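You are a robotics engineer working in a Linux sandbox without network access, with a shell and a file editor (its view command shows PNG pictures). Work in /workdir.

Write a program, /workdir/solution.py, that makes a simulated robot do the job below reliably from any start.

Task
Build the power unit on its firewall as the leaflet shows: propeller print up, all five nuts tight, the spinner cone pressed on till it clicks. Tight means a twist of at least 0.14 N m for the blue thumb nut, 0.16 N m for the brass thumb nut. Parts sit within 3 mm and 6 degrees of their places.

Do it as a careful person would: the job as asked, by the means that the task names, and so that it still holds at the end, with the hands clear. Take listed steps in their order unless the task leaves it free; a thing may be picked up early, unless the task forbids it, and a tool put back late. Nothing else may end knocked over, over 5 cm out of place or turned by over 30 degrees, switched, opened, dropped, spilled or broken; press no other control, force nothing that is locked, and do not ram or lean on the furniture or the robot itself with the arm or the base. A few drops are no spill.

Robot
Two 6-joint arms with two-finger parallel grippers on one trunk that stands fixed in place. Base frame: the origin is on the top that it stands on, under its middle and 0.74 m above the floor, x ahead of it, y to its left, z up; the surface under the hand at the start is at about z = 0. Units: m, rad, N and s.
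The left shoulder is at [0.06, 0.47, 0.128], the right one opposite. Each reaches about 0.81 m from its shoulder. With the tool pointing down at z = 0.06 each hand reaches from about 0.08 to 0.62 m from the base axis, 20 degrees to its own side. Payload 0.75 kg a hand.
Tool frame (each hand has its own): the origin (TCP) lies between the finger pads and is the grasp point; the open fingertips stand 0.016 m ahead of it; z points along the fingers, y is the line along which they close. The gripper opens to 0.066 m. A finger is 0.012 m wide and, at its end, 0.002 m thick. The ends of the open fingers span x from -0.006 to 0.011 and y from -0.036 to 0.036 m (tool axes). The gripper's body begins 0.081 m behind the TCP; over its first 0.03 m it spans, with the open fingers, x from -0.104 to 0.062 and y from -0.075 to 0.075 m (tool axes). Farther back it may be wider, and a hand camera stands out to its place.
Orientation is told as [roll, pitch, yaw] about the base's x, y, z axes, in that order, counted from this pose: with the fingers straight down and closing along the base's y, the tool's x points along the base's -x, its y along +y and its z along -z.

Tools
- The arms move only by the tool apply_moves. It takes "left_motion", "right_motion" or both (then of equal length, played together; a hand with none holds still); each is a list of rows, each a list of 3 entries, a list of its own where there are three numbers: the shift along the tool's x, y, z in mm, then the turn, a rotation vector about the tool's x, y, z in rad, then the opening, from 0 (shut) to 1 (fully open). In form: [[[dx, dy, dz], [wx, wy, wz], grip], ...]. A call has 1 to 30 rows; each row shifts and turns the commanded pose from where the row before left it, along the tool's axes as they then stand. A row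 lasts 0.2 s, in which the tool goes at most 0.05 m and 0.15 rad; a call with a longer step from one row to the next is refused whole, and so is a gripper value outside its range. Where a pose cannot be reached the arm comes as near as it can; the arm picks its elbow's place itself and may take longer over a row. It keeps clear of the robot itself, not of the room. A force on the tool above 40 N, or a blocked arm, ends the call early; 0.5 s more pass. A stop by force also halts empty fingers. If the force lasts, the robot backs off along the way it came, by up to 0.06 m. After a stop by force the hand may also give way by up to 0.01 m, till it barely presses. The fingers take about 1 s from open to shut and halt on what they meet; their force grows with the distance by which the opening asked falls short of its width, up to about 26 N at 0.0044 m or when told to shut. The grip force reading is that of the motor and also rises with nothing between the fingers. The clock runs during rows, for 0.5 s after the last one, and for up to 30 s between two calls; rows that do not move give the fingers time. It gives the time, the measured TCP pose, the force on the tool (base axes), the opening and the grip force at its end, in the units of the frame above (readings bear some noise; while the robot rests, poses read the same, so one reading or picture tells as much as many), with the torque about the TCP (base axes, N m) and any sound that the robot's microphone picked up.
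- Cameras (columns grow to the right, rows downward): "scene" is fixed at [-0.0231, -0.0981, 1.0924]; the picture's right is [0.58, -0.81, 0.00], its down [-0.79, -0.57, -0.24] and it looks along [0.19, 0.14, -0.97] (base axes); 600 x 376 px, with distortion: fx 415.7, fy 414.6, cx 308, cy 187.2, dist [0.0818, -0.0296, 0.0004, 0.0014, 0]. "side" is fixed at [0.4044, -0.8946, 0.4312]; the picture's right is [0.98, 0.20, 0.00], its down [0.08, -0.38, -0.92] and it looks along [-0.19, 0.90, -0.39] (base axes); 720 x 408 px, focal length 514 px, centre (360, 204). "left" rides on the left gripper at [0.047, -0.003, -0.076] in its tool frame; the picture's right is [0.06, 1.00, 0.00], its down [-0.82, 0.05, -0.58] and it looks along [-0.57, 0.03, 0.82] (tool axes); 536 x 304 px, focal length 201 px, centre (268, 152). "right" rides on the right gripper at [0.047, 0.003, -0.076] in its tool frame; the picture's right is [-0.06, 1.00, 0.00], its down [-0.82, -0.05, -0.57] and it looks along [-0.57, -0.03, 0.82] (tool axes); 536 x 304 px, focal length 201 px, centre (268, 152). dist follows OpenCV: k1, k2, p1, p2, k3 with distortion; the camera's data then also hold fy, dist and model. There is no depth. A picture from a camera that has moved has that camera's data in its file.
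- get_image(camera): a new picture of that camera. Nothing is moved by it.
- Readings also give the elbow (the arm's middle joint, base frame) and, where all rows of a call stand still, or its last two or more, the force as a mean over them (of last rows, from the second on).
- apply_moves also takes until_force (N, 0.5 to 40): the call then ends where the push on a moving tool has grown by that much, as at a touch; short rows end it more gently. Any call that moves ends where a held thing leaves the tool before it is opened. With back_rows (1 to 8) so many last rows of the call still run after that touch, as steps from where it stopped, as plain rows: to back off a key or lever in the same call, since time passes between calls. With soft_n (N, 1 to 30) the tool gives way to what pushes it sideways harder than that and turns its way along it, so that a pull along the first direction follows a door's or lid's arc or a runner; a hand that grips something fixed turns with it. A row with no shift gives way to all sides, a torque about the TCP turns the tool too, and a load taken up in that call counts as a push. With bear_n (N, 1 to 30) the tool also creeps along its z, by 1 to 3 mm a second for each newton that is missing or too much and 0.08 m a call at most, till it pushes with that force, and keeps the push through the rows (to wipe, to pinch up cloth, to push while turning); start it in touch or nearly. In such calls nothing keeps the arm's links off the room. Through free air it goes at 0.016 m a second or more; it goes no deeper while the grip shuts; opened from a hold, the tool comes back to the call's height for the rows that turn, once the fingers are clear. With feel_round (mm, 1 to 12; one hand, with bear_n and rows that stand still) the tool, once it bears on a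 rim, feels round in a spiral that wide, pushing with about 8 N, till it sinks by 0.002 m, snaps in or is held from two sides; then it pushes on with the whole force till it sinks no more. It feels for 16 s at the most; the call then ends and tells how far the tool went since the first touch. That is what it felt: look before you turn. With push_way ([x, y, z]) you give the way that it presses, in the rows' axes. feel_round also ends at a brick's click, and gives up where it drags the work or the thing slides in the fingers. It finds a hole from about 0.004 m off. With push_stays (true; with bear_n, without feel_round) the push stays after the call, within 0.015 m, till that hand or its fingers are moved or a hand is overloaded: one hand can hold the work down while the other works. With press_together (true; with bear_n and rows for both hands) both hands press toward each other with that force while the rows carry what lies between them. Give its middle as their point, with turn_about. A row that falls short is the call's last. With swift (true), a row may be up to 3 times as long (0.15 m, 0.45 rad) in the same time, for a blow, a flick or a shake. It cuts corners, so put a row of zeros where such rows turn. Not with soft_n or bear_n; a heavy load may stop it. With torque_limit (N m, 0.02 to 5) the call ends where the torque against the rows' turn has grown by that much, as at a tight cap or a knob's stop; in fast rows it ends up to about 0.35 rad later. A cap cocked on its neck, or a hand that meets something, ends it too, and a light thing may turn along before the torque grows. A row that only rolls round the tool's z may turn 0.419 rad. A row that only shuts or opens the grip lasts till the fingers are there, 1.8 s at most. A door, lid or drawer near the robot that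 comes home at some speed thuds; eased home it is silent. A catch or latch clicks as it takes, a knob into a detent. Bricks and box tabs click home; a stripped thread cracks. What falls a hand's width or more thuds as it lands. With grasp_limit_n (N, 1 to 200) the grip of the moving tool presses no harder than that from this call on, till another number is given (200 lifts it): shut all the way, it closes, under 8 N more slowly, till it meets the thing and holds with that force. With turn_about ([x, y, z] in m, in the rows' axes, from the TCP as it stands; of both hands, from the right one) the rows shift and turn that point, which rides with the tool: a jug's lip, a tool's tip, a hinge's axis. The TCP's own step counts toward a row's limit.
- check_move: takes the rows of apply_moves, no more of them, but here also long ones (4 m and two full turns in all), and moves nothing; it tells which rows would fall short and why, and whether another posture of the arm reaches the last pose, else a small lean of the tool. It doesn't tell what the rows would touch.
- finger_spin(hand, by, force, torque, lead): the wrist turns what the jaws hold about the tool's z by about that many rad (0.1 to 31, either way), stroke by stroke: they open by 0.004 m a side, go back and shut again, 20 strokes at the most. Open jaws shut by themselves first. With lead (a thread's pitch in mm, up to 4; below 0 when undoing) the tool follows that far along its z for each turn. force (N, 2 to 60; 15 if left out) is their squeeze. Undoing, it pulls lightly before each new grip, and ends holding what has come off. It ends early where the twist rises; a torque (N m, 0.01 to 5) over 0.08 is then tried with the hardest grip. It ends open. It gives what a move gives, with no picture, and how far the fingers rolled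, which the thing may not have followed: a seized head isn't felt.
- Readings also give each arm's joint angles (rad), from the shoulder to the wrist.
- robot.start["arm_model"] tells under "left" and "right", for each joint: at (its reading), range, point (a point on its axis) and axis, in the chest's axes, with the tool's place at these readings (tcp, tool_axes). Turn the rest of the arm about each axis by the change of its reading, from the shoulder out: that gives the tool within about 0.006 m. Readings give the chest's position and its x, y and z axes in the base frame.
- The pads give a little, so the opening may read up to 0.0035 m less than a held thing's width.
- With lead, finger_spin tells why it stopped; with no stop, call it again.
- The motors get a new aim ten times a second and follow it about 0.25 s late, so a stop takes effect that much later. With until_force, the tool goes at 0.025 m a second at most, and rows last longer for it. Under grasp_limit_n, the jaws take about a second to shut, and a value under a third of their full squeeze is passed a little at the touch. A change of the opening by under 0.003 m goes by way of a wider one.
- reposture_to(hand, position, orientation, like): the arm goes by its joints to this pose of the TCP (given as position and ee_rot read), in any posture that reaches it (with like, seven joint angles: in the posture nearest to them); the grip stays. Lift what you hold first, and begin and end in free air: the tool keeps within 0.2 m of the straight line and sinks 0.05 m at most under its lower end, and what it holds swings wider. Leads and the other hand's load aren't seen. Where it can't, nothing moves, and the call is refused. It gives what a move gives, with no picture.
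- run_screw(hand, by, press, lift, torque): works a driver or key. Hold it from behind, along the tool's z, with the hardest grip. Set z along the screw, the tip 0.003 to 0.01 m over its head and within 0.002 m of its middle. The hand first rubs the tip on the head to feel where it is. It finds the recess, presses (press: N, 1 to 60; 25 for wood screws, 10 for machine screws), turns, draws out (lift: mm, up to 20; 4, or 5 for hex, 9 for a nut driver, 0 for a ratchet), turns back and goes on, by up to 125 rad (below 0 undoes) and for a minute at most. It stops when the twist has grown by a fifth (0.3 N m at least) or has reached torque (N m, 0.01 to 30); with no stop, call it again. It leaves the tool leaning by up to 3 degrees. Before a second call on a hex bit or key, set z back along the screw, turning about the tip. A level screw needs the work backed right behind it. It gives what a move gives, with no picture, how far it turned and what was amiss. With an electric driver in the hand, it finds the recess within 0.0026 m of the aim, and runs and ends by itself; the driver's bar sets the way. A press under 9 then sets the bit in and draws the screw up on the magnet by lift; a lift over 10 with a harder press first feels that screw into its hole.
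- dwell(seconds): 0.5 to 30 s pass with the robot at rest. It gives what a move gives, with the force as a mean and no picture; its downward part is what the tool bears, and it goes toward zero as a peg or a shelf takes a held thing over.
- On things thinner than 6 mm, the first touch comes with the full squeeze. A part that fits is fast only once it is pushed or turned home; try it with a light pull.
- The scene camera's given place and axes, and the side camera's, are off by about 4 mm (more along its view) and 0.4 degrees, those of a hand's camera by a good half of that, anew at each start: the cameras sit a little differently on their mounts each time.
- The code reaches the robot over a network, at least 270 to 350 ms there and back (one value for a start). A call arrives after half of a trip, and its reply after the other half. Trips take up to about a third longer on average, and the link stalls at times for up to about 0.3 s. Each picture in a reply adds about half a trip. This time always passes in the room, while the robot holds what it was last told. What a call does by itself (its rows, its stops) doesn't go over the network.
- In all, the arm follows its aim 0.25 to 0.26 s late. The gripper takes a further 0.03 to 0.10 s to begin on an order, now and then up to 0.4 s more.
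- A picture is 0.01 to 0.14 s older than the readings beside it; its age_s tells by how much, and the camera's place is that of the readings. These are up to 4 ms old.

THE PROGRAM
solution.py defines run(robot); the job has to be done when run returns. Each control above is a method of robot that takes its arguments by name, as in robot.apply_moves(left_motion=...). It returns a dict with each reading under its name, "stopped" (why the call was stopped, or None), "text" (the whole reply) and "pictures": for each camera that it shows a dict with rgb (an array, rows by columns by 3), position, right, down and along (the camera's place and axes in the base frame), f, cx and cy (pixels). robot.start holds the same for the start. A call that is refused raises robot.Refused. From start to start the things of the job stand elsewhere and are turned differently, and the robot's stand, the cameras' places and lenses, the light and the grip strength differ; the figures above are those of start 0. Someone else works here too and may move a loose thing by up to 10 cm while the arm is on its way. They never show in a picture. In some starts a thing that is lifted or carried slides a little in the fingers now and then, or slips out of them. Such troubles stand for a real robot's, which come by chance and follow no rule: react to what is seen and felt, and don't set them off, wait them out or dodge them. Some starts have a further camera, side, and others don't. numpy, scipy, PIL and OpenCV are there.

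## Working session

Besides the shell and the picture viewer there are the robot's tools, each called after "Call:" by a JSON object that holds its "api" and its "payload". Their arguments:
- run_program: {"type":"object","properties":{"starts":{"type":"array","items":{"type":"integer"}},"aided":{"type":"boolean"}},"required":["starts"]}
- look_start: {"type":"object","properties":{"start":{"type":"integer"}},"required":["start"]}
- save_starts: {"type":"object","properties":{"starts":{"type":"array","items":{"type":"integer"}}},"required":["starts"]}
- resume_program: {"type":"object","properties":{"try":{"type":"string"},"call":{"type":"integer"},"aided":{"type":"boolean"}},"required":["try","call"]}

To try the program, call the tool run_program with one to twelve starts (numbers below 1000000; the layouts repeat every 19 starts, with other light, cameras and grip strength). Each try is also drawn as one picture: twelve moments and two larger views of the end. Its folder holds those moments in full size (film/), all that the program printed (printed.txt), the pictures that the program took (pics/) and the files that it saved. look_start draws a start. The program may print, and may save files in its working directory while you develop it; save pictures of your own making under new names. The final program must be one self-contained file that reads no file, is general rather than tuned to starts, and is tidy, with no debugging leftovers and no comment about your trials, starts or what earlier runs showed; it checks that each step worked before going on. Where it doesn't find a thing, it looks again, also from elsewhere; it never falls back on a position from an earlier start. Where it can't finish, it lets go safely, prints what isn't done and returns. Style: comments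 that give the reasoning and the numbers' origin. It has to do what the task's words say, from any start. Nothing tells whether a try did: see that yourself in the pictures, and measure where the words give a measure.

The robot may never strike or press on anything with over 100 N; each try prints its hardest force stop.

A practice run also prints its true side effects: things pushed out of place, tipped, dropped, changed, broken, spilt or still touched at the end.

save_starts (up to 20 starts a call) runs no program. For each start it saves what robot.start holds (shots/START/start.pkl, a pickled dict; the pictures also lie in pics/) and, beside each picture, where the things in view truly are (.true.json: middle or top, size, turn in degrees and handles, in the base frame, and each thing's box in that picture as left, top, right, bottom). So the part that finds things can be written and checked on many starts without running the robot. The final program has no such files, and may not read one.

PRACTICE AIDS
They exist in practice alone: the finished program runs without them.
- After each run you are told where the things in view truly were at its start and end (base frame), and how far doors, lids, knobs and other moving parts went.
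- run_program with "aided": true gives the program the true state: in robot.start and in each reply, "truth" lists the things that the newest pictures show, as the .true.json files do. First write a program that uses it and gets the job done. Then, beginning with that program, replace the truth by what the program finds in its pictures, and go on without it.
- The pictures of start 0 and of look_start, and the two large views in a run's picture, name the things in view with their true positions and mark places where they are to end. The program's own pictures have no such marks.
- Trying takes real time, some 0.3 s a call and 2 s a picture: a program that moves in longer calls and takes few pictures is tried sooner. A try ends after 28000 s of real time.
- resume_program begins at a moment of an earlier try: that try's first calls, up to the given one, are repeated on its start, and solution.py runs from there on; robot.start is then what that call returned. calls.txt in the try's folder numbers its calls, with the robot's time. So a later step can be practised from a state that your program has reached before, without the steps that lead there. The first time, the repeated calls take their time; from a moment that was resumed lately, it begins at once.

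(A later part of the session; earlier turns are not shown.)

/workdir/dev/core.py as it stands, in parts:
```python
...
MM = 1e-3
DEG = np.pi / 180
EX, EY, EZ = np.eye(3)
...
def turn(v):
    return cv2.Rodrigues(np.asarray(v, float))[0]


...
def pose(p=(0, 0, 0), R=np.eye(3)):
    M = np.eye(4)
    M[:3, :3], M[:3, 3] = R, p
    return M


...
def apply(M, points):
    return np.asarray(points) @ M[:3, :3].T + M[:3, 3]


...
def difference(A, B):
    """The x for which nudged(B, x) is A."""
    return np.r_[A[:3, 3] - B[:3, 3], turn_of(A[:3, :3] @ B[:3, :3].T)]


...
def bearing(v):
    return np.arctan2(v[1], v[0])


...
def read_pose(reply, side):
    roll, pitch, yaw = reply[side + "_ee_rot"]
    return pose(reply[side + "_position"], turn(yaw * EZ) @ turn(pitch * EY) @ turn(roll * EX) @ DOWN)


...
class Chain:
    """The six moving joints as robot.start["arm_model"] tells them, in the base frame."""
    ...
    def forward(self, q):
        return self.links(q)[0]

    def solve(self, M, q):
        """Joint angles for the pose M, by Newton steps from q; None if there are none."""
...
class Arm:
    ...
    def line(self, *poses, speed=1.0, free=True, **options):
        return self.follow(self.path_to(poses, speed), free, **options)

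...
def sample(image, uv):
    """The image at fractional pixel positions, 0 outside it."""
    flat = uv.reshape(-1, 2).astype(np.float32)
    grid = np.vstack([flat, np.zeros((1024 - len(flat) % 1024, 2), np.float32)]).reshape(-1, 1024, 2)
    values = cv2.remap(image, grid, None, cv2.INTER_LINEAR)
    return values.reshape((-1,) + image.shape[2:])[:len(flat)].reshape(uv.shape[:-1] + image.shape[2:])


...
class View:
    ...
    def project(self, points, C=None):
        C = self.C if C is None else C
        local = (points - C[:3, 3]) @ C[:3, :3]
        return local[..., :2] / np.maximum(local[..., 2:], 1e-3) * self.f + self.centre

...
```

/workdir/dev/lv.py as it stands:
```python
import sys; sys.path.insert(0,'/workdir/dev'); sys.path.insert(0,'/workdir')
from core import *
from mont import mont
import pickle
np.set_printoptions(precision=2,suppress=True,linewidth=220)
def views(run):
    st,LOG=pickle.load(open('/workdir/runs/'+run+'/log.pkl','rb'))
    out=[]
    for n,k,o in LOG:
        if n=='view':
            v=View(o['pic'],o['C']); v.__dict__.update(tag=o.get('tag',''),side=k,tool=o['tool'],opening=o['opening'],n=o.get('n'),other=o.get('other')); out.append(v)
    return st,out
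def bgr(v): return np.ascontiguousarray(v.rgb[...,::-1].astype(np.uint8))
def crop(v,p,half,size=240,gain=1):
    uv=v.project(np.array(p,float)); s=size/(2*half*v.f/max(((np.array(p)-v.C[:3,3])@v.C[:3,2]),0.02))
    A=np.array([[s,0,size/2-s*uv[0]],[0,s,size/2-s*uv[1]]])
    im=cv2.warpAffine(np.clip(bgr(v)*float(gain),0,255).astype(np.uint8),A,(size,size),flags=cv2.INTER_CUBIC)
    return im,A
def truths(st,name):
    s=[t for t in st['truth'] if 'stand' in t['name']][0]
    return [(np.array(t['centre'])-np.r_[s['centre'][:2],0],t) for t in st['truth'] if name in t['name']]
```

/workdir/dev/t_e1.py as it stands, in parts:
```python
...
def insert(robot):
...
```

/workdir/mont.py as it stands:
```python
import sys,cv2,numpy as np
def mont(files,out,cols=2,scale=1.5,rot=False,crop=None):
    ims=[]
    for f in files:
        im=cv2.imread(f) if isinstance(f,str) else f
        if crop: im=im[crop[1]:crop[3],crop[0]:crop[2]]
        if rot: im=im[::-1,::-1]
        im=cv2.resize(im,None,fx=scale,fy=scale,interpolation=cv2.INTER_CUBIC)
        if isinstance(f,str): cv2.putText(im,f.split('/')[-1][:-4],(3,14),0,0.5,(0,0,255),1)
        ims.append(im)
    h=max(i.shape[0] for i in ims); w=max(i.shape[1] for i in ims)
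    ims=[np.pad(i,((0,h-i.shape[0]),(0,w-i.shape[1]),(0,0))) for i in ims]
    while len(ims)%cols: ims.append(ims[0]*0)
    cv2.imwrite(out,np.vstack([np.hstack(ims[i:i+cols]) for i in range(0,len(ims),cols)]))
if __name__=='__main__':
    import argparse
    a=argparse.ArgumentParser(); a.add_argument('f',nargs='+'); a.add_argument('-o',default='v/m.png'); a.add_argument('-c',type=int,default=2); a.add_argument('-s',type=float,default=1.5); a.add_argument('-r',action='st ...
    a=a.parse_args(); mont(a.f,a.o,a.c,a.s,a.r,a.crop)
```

View /workdir/v/m.png

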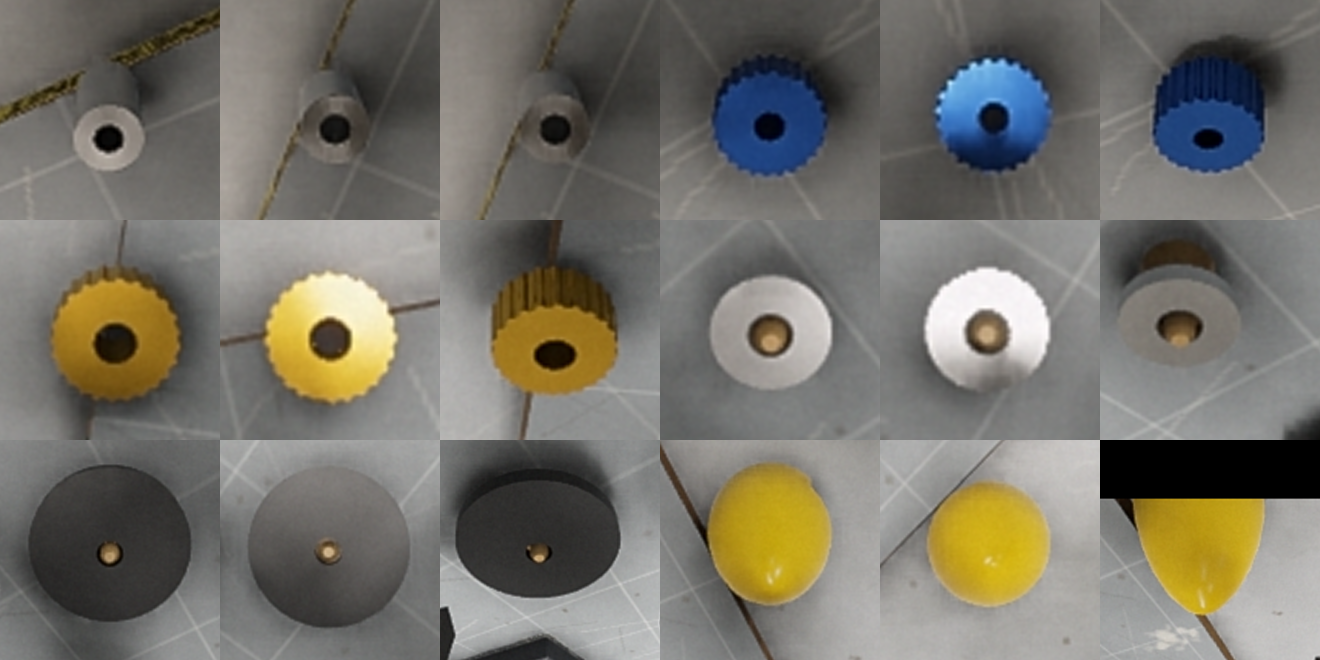

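Call:
{"api": "run_program", "payload": {"starts": [1,20,39,58], "aided": true}}

```text
start 1: the program ran to its end; ended at 57 s after 53 calls; force stops 0; side effects: none; picture: runs/006_start1/film.png
truly, at the start (base frame, m): motor spacer middle [0.167, 0.084, 0.013], turned -137.0 degrees; motor spacer middle [0.195, 0.402, 0.025], turned 95.0 degrees; motor spacer middle [0.519, 0.35, 0.025], turned -106.0 degrees; motor spacer middle [0.395, -0.143, 0.025], turned 50.0 degrees; electric motor middle [0.462, 0.259, 0.051], turned 163.0 degrees; spinner backplate middle [0.267, -0.11, 0.024], turned -90.0 degrees; wooden propeller middle [0.447, -0.22, 0.028], turned -84.0 degrees; propeller washer middle [0.267, -0.195, 0.024], turned -90.0 degrees; blue thumb nut middle [0.309, 0.296, 0.018], turned -145.0 degrees; blue thumb nut middle [0.491, 0.422, 0.018], turned 153.0 degrees; blue thumb nut middle [0.257, 0.21, 0.018], turned 113.0 degrees; blue thumb nut middle [0.248, 0.296, 0.018], turned -20.0 degrees; brass thumb nut middle [0.383, -0.399, 0.018], turned -74.0 degrees; spinner cone middle [0.167, -0.218, 0.028], turned -2.0 degrees; firewall stand middle [0.377, 0.04, 0.044], turned -90.0 degrees; power unit project board middle [0.357, 0.04, 0.014], turned -90.0 degrees
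truly, at the end (base frame, m): motor spacer middle [0.167, 0.084, 0.013], turned -137.0 degrees; motor spacer middle [0.195, 0.402, 0.025], turned 95.0 degrees; motor spacer middle [0.519, 0.35, 0.025], turned -106.0 degrees; motor spacer middle [0.395, -0.143, 0.025], turned 50.0 degrees; electric motor middle [0.462, 0.259, 0.051], turned 163.0 degrees; spinner backplate middle [0.267, -0.11, 0.024], turned -90.0 degrees; wooden propeller middle [0.447, -0.22, 0.028], turned -84.0 degrees; propeller washer middle [0.267, -0.195, 0.024], turned -90.0 degrees; blue thumb nut middle [0.309, 0.296, 0.018], turned -145.0 degrees; blue thumb nut middle [0.491, 0.422, 0.018], turned 153.0 degrees; blue thumb nut middle [0.257, 0.21, 0.018], turned 113.0 degrees; blue thumb nut middle [0.248, 0.296, 0.018], turned -20.0 degrees; brass thumb nut middle [0.383, -0.399, 0.018], turned -74.0 degrees; spinner cone middle [0.167, -0.218, 0.028], turned -2.0 degrees; firewall stand middle [0.377, 0.04, 0.044], turned -90.0 degrees; power unit project board middle [0.357, 0.04, 0.014], turned -90.0 degrees

start 20: the program ran to its end; ended at 53 s after 53 calls; force stops 0; side effects: none; picture: runs/006_start20/film.png
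truly, at the start (base frame, m): motor spacer middle [0.167, 0.084, 0.013], turned -137.0 degrees; motor spacer middle [0.195, 0.402, 0.025], turned 95.0 degrees; motor spacer middle [0.519, 0.35, 0.025], turned -106.0 degrees; motor spacer middle [0.395, -0.143, 0.025], turned 50.0 degrees; electric motor middle [0.462, 0.259, 0.051], turned 163.0 degrees; spinner backplate middle [0.267, -0.11, 0.024], turned -90.0 degrees; wooden propeller middle [0.447, -0.22, 0.028], turned -84.0 degrees; propeller washer middle [0.267, -0.195, 0.024], turned -90.0 degrees; blue thumb nut middle [0.309, 0.296, 0.018], turned -145.0 degrees; blue thumb nut middle [0.491, 0.422, 0.018], turned 153.0 degrees; blue thumb nut middle [0.257, 0.21, 0.018], turned 113.0 degrees; blue thumb nut middle [0.248, 0.296, 0.018], turned -20.0 degrees; brass thumb nut middle [0.383, -0.399, 0.018], turned -74.0 degrees; spinner cone middle [0.167, -0.218, 0.028], turned -2.0 degrees; firewall stand middle [0.377, 0.04, 0.044], turned -90.0 degrees; power unit project board middle [0.357, 0.04, 0.014], turned -90.0 degrees
truly, at the end (base frame, m): motor spacer middle [0.167, 0.084, 0.013], turned -137.0 degrees; motor spacer middle [0.195, 0.402, 0.025], turned 95.0 degrees; motor spacer middle [0.519, 0.35, 0.025], turned -106.0 degrees; motor spacer middle [0.395, -0.143, 0.025], turned 50.0 degrees; electric motor middle [0.462, 0.259, 0.051], turned 163.0 degrees; spinner backplate middle [0.267, -0.11, 0.024], turned -90.0 degrees; wooden propeller middle [0.447, -0.22, 0.028], turned -84.0 degrees; propeller washer middle [0.267, -0.195, 0.024], turned -90.0 degrees; blue thumb nut middle [0.309, 0.296, 0.018], turned -145.0 degrees; blue thumb nut middle [0.491, 0.422, 0.018], turned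 153.0 degrees; blue thumb nut middle [0.257, 0.21, 0.018], turned 113.0 degrees; blue thumb nut middle [0.248, 0.296, 0.018], turned -20.0 degrees; brass thumb nut middle [0.383, -0.399, 0.018], turned -74.0 degrees; spinner cone middle [0.167, -0.218, 0.028], turned -2.0 degrees; firewall stand middle [0.377, 0.04, 0.044], turned -90.0 degrees; power unit project board middle [0.357, 0.04, 0.014], turned -90.0 degrees

start 39: the program ran to its end; ended at 59 s after 53 calls; force stops 0; side effects: none; picture: runs/006_start39/film.png
truly, at the start (base frame, m): motor spacer middle [0.167, 0.084, 0.013], turned -137.0 degrees; motor spacer middle [0.195, 0.402, 0.025], turned 95.0 degrees; motor spacer middle [0.519, 0.35, 0.025], turned -106.0 degrees; motor spacer middle [0.395, -0.143, 0.025], turned 50.0 degrees; electric motor middle [0.462, 0.259, 0.051], turned 163.0 degrees; spinner backplate middle [0.267, -0.11, 0.024], turned -90.0 degrees; wooden propeller middle [0.447, -0.22, 0.028], turned -84.0 degrees; propeller washer middle [0.267, -0.195, 0.024], turned -90.0 degrees; blue thumb nut middle [0.309, 0.296, 0.018], turned -145.0 degrees; blue thumb nut middle [0.491, 0.422, 0.018], turned 153.0 degrees; blue thumb nut middle [0.257, 0.21, 0.018], turned 113.0 degrees; blue thumb nut middle [0.248, 0.296, 0.018], turned -20.0 degrees; brass thumb nut middle [0.383, -0.399, 0.018], turned -74.0 degrees; spinner cone middle [0.167, -0.218, 0.028], turned -2.0 degrees; firewall stand middle [0.377, 0.04, 0.044], turned -90.0 degrees; power unit project board middle [0.357, 0.04, 0.014], turned -90.0 degrees
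truly, at the end (base frame, m): motor spacer middle [0.167, 0.084, 0.013], turned -137.0 degrees; motor spacer middle [0.195, 0.402, 0.025], turned 95.0 degrees; motor spacer middle [0.519, 0.35, 0.025], turned -106.0 degrees; motor spacer middle [0.395, -0.143, 0.025], turned 50.0 degrees; electric motor middle [0.462, 0.259, 0.051], turned 163.0 degrees; spinner backplate middle [0.267, -0.11, 0.024], turned -90.0 degrees; wooden propeller middle [0.447, -0.22, 0.028], turned -84.0 degrees; propeller washer middle [0.267, -0.195, 0.024], turned -90.0 degrees; blue thumb nut middle [0.309, 0.296, 0.018], turned -145.0 degrees; blue thumb nut middle [0.491, 0.422, 0.018], turned 153.0 degrees; blue thumb nut middle [0.257, 0.21, 0.018], turned 113.0 degrees; blue thumb nut middle [0.248, 0.296, 0.018], turned -20.0 degrees; brass thumb nut middle [0.383, -0.399, 0.018], turned -74.0 degrees; spinner cone middle [0.167, -0.218, 0.028], turned -2.0 degrees; firewall stand middle [0.377, 0.04, 0.044], turned -90.0 degrees; power unit project board middle [0.357, 0.04, 0.014], turned -90.0 degrees

start 58: the program ran to its end; ended at 57 s after 53 calls; force stops 0; side effects: none; picture: runs/006_start58/film.png
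truly, at the start (base frame, m): motor spacer middle [0.167, 0.084, 0.013], turned -137.0 degrees; motor spacer middle [0.195, 0.402, 0.025], turned 95.0 degrees; motor spacer middle [0.519, 0.35, 0.025], turned -106.0 degrees; motor spacer middle [0.395, -0.143, 0.025], turned 50.0 degrees; electric motor middle [0.462, 0.259, 0.051], turned 163.0 degrees; spinner backplate middle [0.267, -0.11, 0.024], turned -90.0 degrees; wooden propeller middle [0.447, -0.22, 0.028], turned -84.0 degrees; propeller washer middle [0.267, -0.195, 0.024], turned -90.0 degrees; blue thumb nut middle [0.309, 0.296, 0.018], turned -145.0 degrees; blue thumb nut middle [0.491, 0.422, 0.018], turned 153.0 degrees; blue thumb nut middle [0.257, 0.21, 0.018], turned 113.0 degrees; blue thumb nut middle [0.248, 0.296, 0.018], turned -20.0 degrees; brass thumb nut middle [0.383, -0.399, 0.018], turned -74.0 degrees; spinner cone middle [0.167, -0.218, 0.028], turned -2.0 degrees; firewall stand middle [0.377, 0.04, 0.044], turned -90.0 degrees; power unit project board middle [0.357, 0.04, 0.014], turned -90.0 degrees
truly, at the end (base frame, m): motor spacer middle [0.167, 0.084, 0.013], turned -137.0 degrees; motor spacer middle [0.195, 0.402, 0.025], turned 95.0 degrees; motor spacer middle [0.519, 0.35, 0.025], turned -106.0 degrees; motor spacer middle [0.395, -0.143, 0.025], turned 50.0 degrees; electric motor middle [0.462, 0.259, 0.051], turned 163.0 degrees; spinner backplate middle [0.267, -0.11, 0.024], turned -90.0 degrees; wooden propeller middle [0.447, -0.22, 0.028], turned -84.0 degrees; propeller washer middle [0.267, -0.195, 0.024], turned -90.0 degrees; blue thumb nut middle [0.309, 0.296, 0.018], turned -145.0 degrees; blue thumb nut middle [0.491, 0.422, 0.018], turned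 153.0 degrees; blue thumb nut middle [0.257, 0.21, 0.018], turned 113.0 degrees; blue thumb nut middle [0.248, 0.296, 0.018], turned -20.0 degrees; spinner cone middle [0.167, -0.218, 0.028], turned -2.0 degrees; firewall stand middle [0.377, 0.04, 0.044], turned -90.0 degrees; power unit project board middle [0.357, 0.04, 0.014], turned -90.0 degrees; power unit leaflet middle [0.643, 0.026, 0.133], turned -91.0 degrees
```

```bash
cd /workdir && for s in 1 20 39 58; do echo == $s; cat runs/006_start$s/out.txt | sed 's/  */ /g;s/\. / /g'; done
```

```text
== 1
[-37 -37 -37 -37 -42 -42 -42 -42 -42 -46 -47 -49 -49 -49 -49 -57 -57 -57 -57 -57 -63 -63 -63 -63 -63 -63.]
[-35 -35 -33 -33 -39 -39 -39 -42 -42 -42 -47 -47 -47 -47 -47 -47 -47 -47 -56 -56 -56 -56 -58 -58 -63 -63.]
[-63 -63 -63 -63 -63 -63 -63 -63 -63 -58 -56 -56 -56 -56 -56 -56 -56 -56 -51 -51 -51 -51 -51 -51 -47 -45.]
[-63 -63 -63 -63 -63 -63 -63 -61 -59 -59 -59 -59 -59 -59 -59 -51 -51 -51 -51 -51 -51 -49 -49 -45 -45 -45.]
== 20
[37 37 43 43 43 43 43 49 52 52 51 51 51 51 52 52 57 57 57 57 57 57 57 65 65 65.]
[42 42 42 47 47 47 47 47 49 49 49 49 54 54 54 54 58 58 58 58 58 58 59 59 59 59.]
[65 65 65 65 65 65 65 65 65 58 59 59 59 59 58 58 58 56 56 54 54 54 54 54 54 54.]
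[59 59 59 61 61 61 61 61 61 61 61 61 61 61 61 61 54 54 54 54 56 56 56 56 54 54.]
== 39
[65.3 65.5 65.6 66 66.1 66.3 67 67.2 67.6 67.8 67.9 68.4 68.5 68.7 68.8 69 69.2 69.3 69.9 70 70.2 70.3 70.4 70.4 70.6 70.8]
[-136.3 -135.6 -135.2 -135 -134.9 -134.1 -134 -133.9 -134 -133.6 -133.4 -133.3 -133.3 -133.2 -133 -132.7 -132.5 -132.4 -132.3 -132.2 -131.6 -131.2 -130.9 -130.8 -130.7 -130.6]
[70.9 71.1 71.2 71.3 71.6 71.6 71.7 71.6 71.6 71.5 71.5 71.5 71.5 71.5 71.3 71.3 71.2 71.3 71.3 71.2 71.1 70.9 70.7 70.5 70.4 70.3]
[-130.5 -130.4 -130.4 -130.4 -130.4 -130.4 -130.4 -130.4 -130.5 -130.6 -130.5 -130.5 -130.9 -130.9 -131 -131 -131.2 -131.4 -131.5 -132 -132.1 -132.1 -132.2 -132.4 -132.6 -132.7]
== 58
[-239 -246 -253 -253 -253 -257 -257 -264 -265 -265 -269 -269 -269 -269 -276 -283 -283 -283 -290 -290 -292 -298 -298 -298 -298 -304.]
[-245 -245 -250 -250 -251 -257 -257 -262 -262 -262 -267 -267 -267 -273 -273 -279 -279 -283 -285 -285 -290 -290 -295 -295 -295 -300.]
[-304 -304 -304 -300 -300 -299 -299 -291 -291 -288 -288 -288 -288 -279 -279 -276 -276 -270 -270 -270 -265 -263 -260 -260 -255 -253.]
[-300 -302 -302 -302 -295 -295 -295 -290 -290 -290 -290 -284 -283 -279 -279 -276 -276 -270 -270 -265 -265 -262 -260 -255 -255 -255.]
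```

```bash
cd /workdir && cat > dev/b3.py <<'EOF'
import sys; sys.path.insert(0,'/workdir/dev')
from core import *
import pickle
np.set_printoptions(precision=1,suppress=True,linewidth=220)
st,LOG=pickle.load(open('runs/006_start1/log.pkl','rb'))
print([round(o['left_joint angles'][6]*1e3) for n,k,o in LOG])
st,LOG=pickle.load(open('runs/006_start20/log.pkl','rb'))
print([round(o['left_joint angles'][5]*1e3) for n,k,o in LOG])
print([round(o['left_joint angles'][1]*1e3) for n,k,o in LOG])
st,LOG=pickle.load(open('runs/005_start39/log.pkl','rb'))
ch=Chain(st,'left'); E=[];F=[];G=[]
for n,k,o in LOG:
    if n=='apply_moves': last=o
    if n=='view' and k=='left':
        qj=np.array(last['left_joint angles'])[Chain.MOVING]; qp=ch.solve(read_pose(last,'left'),qj)
        E.append((qj-o['q'])*1e3); F.append((qp-o['q'])*1e3); G.append(difference(read_pose(last,'left'),ch.forward(o['q']))*1e3)
for A in (E,F,G): print(np.mean(A,0),np.std(A,0))
print(np.array(G)[:12])
st,LOG=pickle.load(open('runs/005_start1/log.pkl','rb'))
Q=np.array([o['left_joint angles'] for n,k,o in LOG if n=='apply_moves'])[:,Chain.MOVING]
print(np.diff(Q,axis=0)[9:24]*1e3)
EOF
python3 dev/b3.py | sed 's/  */ /g'
```

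```text
[887, 885, 885, 885, 885, 881, 881, 881, 881, 881, 878, 876, 876, 876, 874, 874, 867, 867, 867, 866, 866, 860, 860, 860, 860, 860, 860, 860, 860, 860, 860, 860, 860, 860, 860, 860, 866, 867, 867, 867, 867, 867, 867, 867, 867, 873, 873, 873, 873, 873, 873, 876, 876]
[1709, 1709, 1709, 1717, 1717, 1717, 1717, 1717, 1719, 1719, 1719, 1719, 1719, 1719, 1719, 1719, 1719, 1726, 1726, 1726, 1726, 1726, 1728, 1728, 1735, 1735, 1735, 1735, 1735, 1735, 1735, 1735, 1735, 1735, 1735, 1735, 1733, 1733, 1733, 1731, 1731, 1731, 1731, 1731, 1723, 1719, 1721, 1721, 1721, 1721, 1721, 1721, 1721]
[284, 286, 286, 290, 290, 290, 290, 290, 291, 291, 291, 291, 293, 293, 293, 293, 293, 293, 295, 295, 295, 295, 295, 295, 298, 298, 298, 300, 300, 300, 300, 300, 300, 302, 302, 302, 302, 302, 302, 302, 302, 304, 304, 304, 304, 304, 304, 304, 304, 304, 304, 304, 304]
[ 0.1 -0.4 0.2 0.8 1.1 0.6] [0.7 0.7 0.9 0.6 0.8 0.8]
[ 0.1 -0.1 0.1 0.8 0.8 0.7] [0.4 0.8 1.3 0.6 1.3 0.8]
[-0.2 0. -0. 0.1 1. 0.8] [0.2 0.2 0.2 0.8 0.7 0.6]
[[-0.4 0.3 -0.2 0.5 1.8 0.6]
 [-0.2 0.1 0.1 1.1 0.3 0.4]
 [-0.4 -0.1 0.1 0.8 1.6 1.9]
 [-0.2 -0.4 -0. -1.5 -0.7 0.7]
 [ 0. -0.1 -0.3 -0.4 -0.2 0.2]
 [-0.2 0. -0.1 -0.4 0.4 0.5]
 [-0.3 0.2 0. -0.3 0.6 1.3]
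 [-0.1 0. 0.1 1.4 0.9 1. ]
 [-0.3 0.5 0.1 0.3 0.3 0.2]
 [-0.4 0.2 -0.1 1.9 0.8 1.7]
 [-0.4 0.1 -0.2 0.4 1.3 0.1]
 [-0.3 -0.1 -0. 1. 1.6 1.2]]
[[ 0. 2. -2. 0. 0. 0.]
 [ 2. 0. 0. 0. 0. 1.]
 [ 2. 7. -5. 4. 6. 0.]
 [ 5. 0. 0. 0. 0. 6.]
 [ 3. 1. -2. 0. 0. 3.]
 [ 4. 6. -3. 9. 7. 11.]
 [ 5. 8. -13. 3. 8. 3.]
 [ 4. 2. -1. 7. 2. 2.]
 [ 5. 5. -2. 2. 4. 3.]
 [ 5. 7. -9. 9. 6. 6.]
 [ 5. 9. -7. 1. 9. 5.]
 [ 12. 12. -17. 12. 16. 9.]
 [ 13. 11. -9. 11. 10. 21.]
 [ 0. 0. -2. 0. 0. 0.]
 [-11. -5. 25. -14. -19. -14.]]
```

```bash
cd /workdir && python3 - <<'EOF'
import sys; sys.path.insert(0,'/workdir/dev')
from lv import *
st,V=views('005_start20')
print([(v.tag,v.n) for v in V][12:])
ims=[bgr(v) for v in V if v.tag in('electric','wooden')][:6]
mont(ims,'v/m.png',3,0.9,True)
ims=[bgr(v) for v in V if v.tag in('hand',)]
mont([np.clip(i*1.6,0,255).astype(np.uint8) for i in ims],'v/m2.png',2,1.3,True)
EOF
tail -12 runs/005_start20/out.txt
```

```text
[('spacer', 29), ('spacer', 31), ('spacer', 33), ('blue', 37), ('blue', 39), ('blue', 41), ('electric', 45), ('electric', 47), ('electric', 49), ('stand', 53), ('stand', 55), ('stand', 57), ('backplate', 62), ('backplate', 64), ('backplate', 66), ('washer', 70), ('washer', 72), ('washer', 74), ('wooden', 78), ('wooden', 80), ('wooden', 82), ('brass', 86), ('brass', 88), ('brass', 90), ('cone', 94), ('cone', 96), ('cone', 98), ('self', 104), ('hand', 106), ('self', 110), ('hand', 111), ('self', 115), ('hand', 116), ('self', 120), ('hand', 121)]
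104 left look self True 319/360 True [ 0.1 -0.1 -0. ] [ 0.01 -0.01  0.01]
105    err  [ 0.4 -0.4 -1.1] [-0.6  0.3 -0.3] F [-4.5, -5.7, 2.7] open 0.0661 
106 right look hand True 98/112 True [ 0.2 -0.3 -0. ] [-0.04 -0.05 -0.04]
107    err  [-0.9 -1.8  0. ] [-0.  -0.  -0.2] F [-0.1, -1.1, -3.9] open 0.0661 
110 left look self True 314/348 True [-0.2  0.2 -0.3] [ 0.04  0.01 -0.01]
111 right look hand True 106/119 True [ 0.1 -0.1  0.1] [ 0.01 -0.04 -0.01]
112    err  [-0.5 -0.5 -0.7] [ 0.1 -0.2 -0.2] F [3.6, -8.0, 2.2] open 0.0661 
115 left look self True 293/312 True [-0.1  0.   0.1] [ 0.03  0.01 -0.01]
116 right look hand True 109/122 True [ 0.  -0.2 -0.1] [-0.03 -0.02 -0.01]
117    err  [-0.9 -1.   1.6] [-0.1 -0.1  0.2] F [0.6, -1.2, -2.0] open 0.0126 
120 left look self True 180/218 True [ 0.1 -0.1 -0.1] [0.01 0.   0.  ]
121 right look hand True 103/118 True [ 0.  -0.1 -0.1] [-0.01 -0.01  0.01]
```

View /workdir/v/m.png

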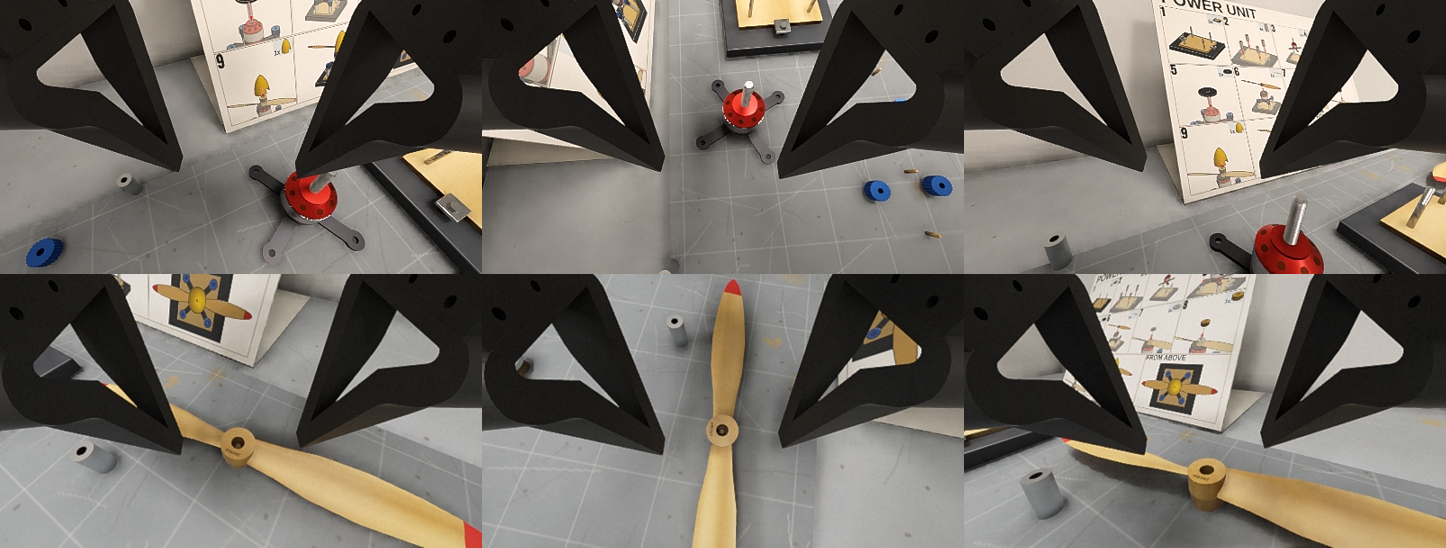

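View /workdir/v/m2.png

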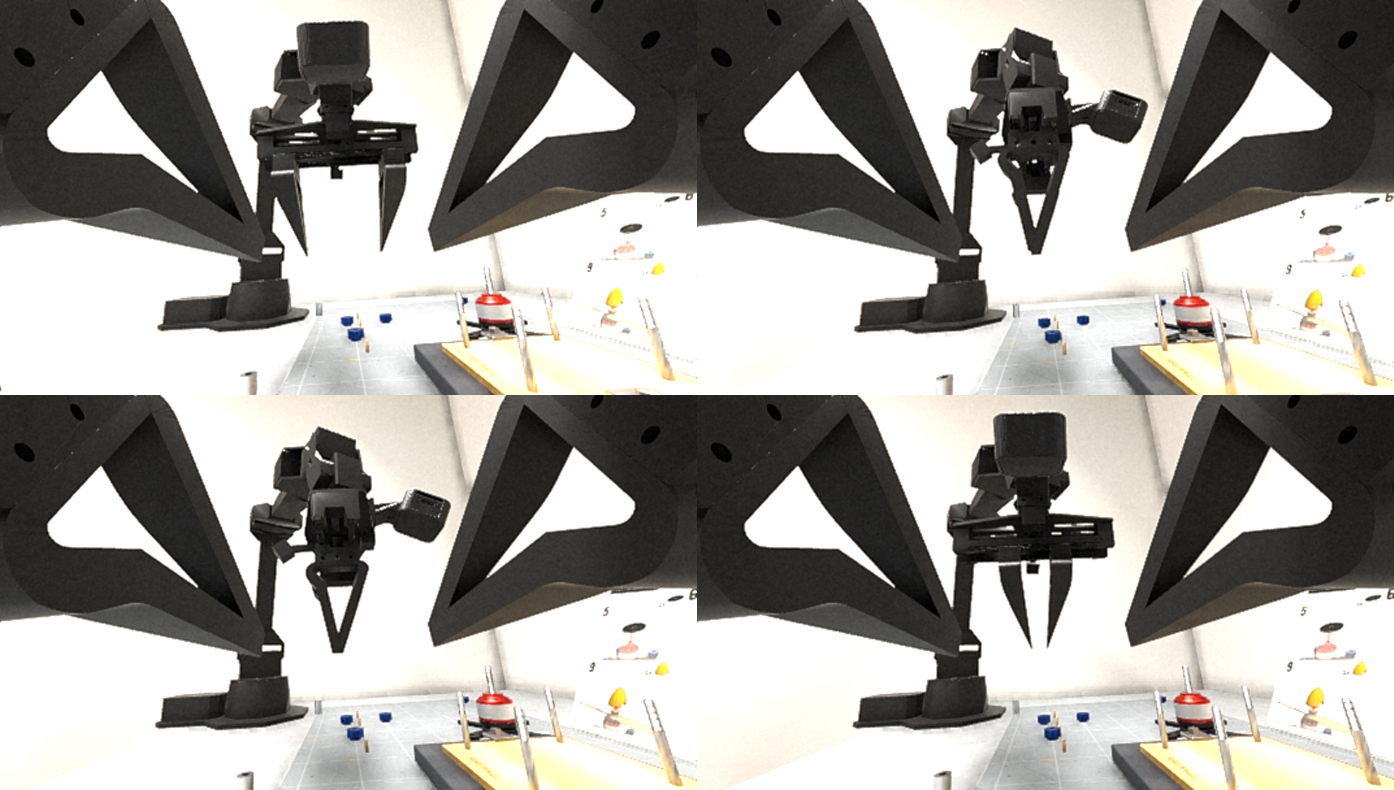

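```bash
cd /workdir && python3 - <<'EOF'
import sys; sys.path.insert(0,'/workdir/dev')
from lv import *
st,V=views('005_start20')
H=[v for v in V if v.tag=='hand']; S=[v for v in V if v.tag=='self']
def ortho(v,T,a,b,c,ra,rb,s,step):
    A,B=np.meshgrid(np.arange(ra[0],ra[1],1/s),np.arange(rb[0],rb[1],1/s))
    P=np.zeros(A.shape+(3,)); P[...,a]=A*MM; P[...,b]=B*MM; P[...,3-a-b]=c*MM
    im=np.clip(sample(v.rgb,v.project(apply(T,P)))[...,::-1]*1.5,0,255).astype(np.uint8).copy()
    for x in range(int(np.ceil(ra[0]/step))*step,ra[1],step):
        cv2.line(im,(int((x-ra[0])*s),0),(int((x-ra[0])*s),2000),(0,0,255) if x==0 else (0,200,0),1); cv2.putText(im,str(x),(int((x-ra[0])*s)+2,12),0,0.4,(255,0,0))
    for x in range(int(np.ceil(rb[0]/step))*step,rb[1],step):
        cv2.line(im,(0,int((x-rb[0])*s)),(2000,int((x-rb[0])*s)),(0,0,255) if x==0 else (0,200,0),1); cv2.putText(im,str(x),(2,int((x-rb[0])*s)-2),0,0.4,(255,0,0))
    return im
ims=[ortho(H[2],S[2].tool,0,2,0,(-130,90),(-190,30),2.2,20),ortho(H[2],S[2].tool,0,2,0,(-30,30),(-35,25),8,10),ortho(H[3],S[3].tool,1,2,0,(-45,45),(-65,25),5.35,10)]
mont(ims,'v/m.png',3,1)
EOF
```

```text
(no output)
```

View /workdir/v/m.png

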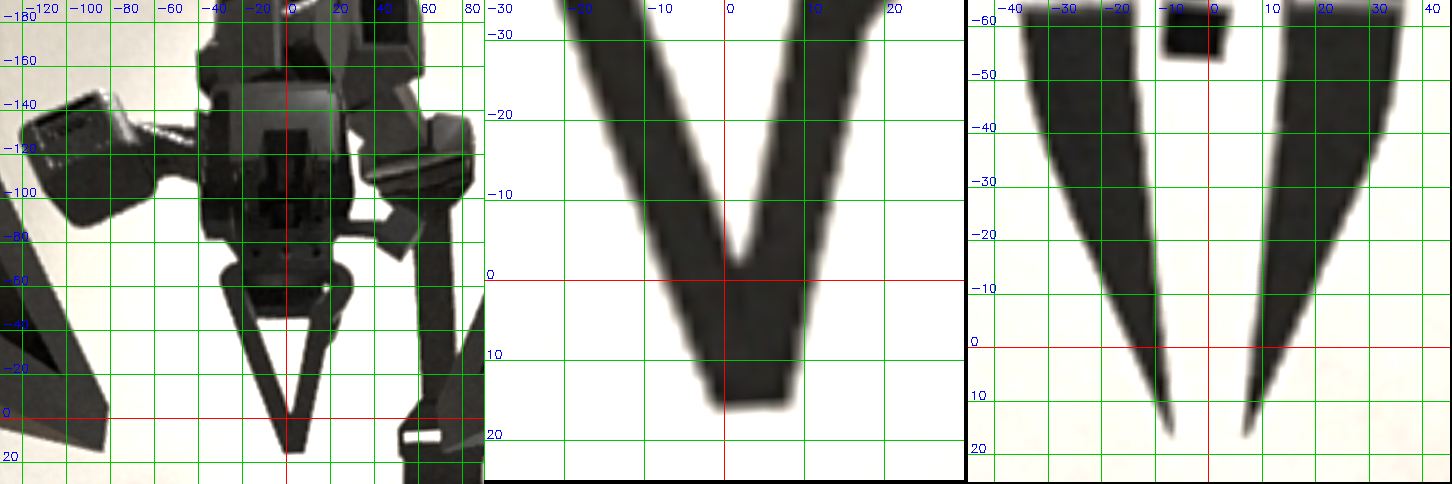

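```bash
cd /workdir && python3 - <<'EOF'
import sys; sys.path.insert(0,'/workdir/dev')
from lv import *
st,V=views('005_start39')
vs=[v for v in V if v.tag in('pre','at','shut','lift','near','in')]
ims=[]
for v in vs[:8]+vs[16:24]:
    im,A=crop(v,apply(v.tool,[0,0,0.018]),0.03,180,1.4); cv2.putText(im,v.tag,(2,12),0,0.5,(0,0,255)); ims.append(im)
mont(ims,'v/m.png',8,1)
EOF
```

```text
(no output)
```

View /workdir/v/m.png

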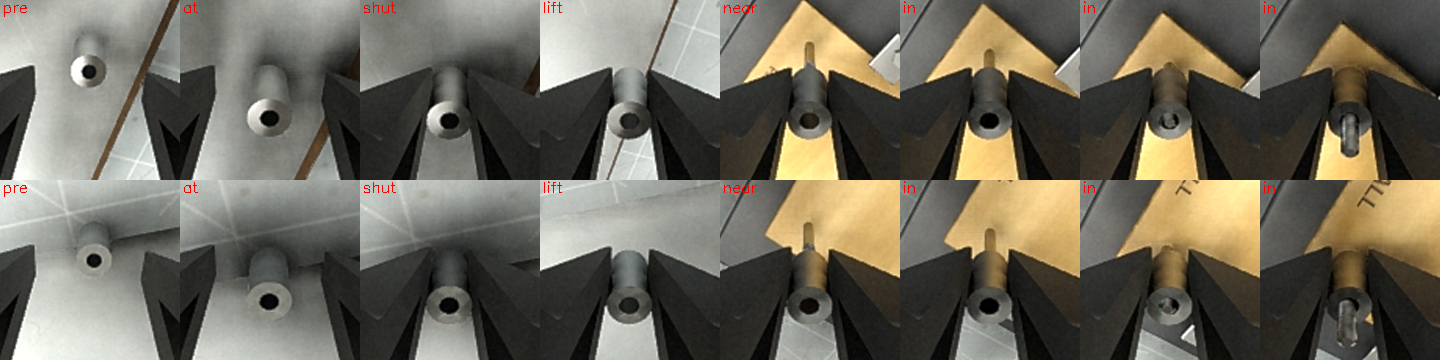

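```bash
cd /workdir && cat >> dev/lv.py <<'EOF'
def ortho(v,T,a,b,c,ra,rb,s,step,gain=1.2,flip=False):
    A,B=np.meshgrid(np.arange(ra[0],ra[1],1/s),np.arange(rb[0],rb[1],1/s))
    if flip: B=B[::-1]
    P=np.zeros(A.shape+(3,)); P[...,a]=A*MM; P[...,b]=B*MM; P[...,3-a-b]=c*MM
    uv=v.project(apply(T,P)).astype(np.float32)
    im=np.clip(cv2.remap(v.rgb,uv,None,cv2.INTER_CUBIC)[...,::-1]*gain,0,255).astype(np.uint8).copy(); o=im.copy()
    for x in range(int(np.ceil(ra[0]/step))*step,ra[1],step):
        cv2.line(o,(int((x-ra[0])*s),0),(int((x-ra[0])*s),2000),(255,0,255) if x==0 else (0,200,0),1)
        for i in (im,o): cv2.putText(i,str(x),(int((x-ra[0])*s)+2,12),0,0.4,(255,0,0))
    for x in range(int(np.ceil(rb[0]/step))*step,rb[1],step):
        y=int((x-rb[0])*s); y=im.shape[0]-1-y if flip else y
        cv2.line(o,(0,y),(2000,y),(255,0,255) if x==0 else (0,200,0),1)
        for i in (im,o): cv2.putText(i,str(x),(2,y-2),0,0.4,(255,0,0))
    return cv2.addWeighted(im,0.6,o,0.4,0)
def side(v,p,*a,**k):
    return ortho(v,pose(p,turn((bearing(p-v.C[:3,3])-np.pi/2)*EZ)),0,2,0,*a,flip=True,**k)
EOF
python3 - <<'EOF'
import sys; sys.path.insert(0,'/workdir/dev')
from lv import *
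st,V=views('005_start20')
H=[v for v in V if v.tag=='hand']; E=[v for v in V if v.tag=='electric']; W=[v for v in V if v.tag=='wooden'];S=[v for v in V if v.tag=='stand']
p=np.array([0.06,0.166,0.012])
ims=[side(H[2],p,(-35,35),(-10,90),4.6,10),side(E[2],p,(-35,35),(-10,90),4.6,10),ortho(E[1],pose(p,turn(163*DEG*EZ)),0,1,4,(-50,50),(-50,50),4.6,10),ortho(E[0],pose(p,turn(163*DEG*EZ)),0,1,4,(-50,50),(-50,50),4.6,10)]
cv2.imwrite('v/m.png',np.hstack([i[:460] for i in ims]))
p=truths(st,'wooden')[0][0]; p[2]=0.022
T=pose(p,turn(-84*DEG*EZ))
a=ortho(W[1],T,0,1,6,(-150,150),(-25,25),4.5,10)
b=[ortho(W[1],T,0,1,11,(-25,25),(-25,25),6,5),side(W[2],p,(-30,30),(-20,30),6,5),side(H[2],np.array([-0.038,-0.038,0.034]),(-25,25),(-5,45),6,5),side(H[2],np.array([-0.038,0.038,0.034]),(-25,25),(-5,45),6,5)]
b=np.hstack([i[:300] for i in b]); 
mont([a,b],'v/m2.png',1,1)
EOF
```

```text
(no output)
```

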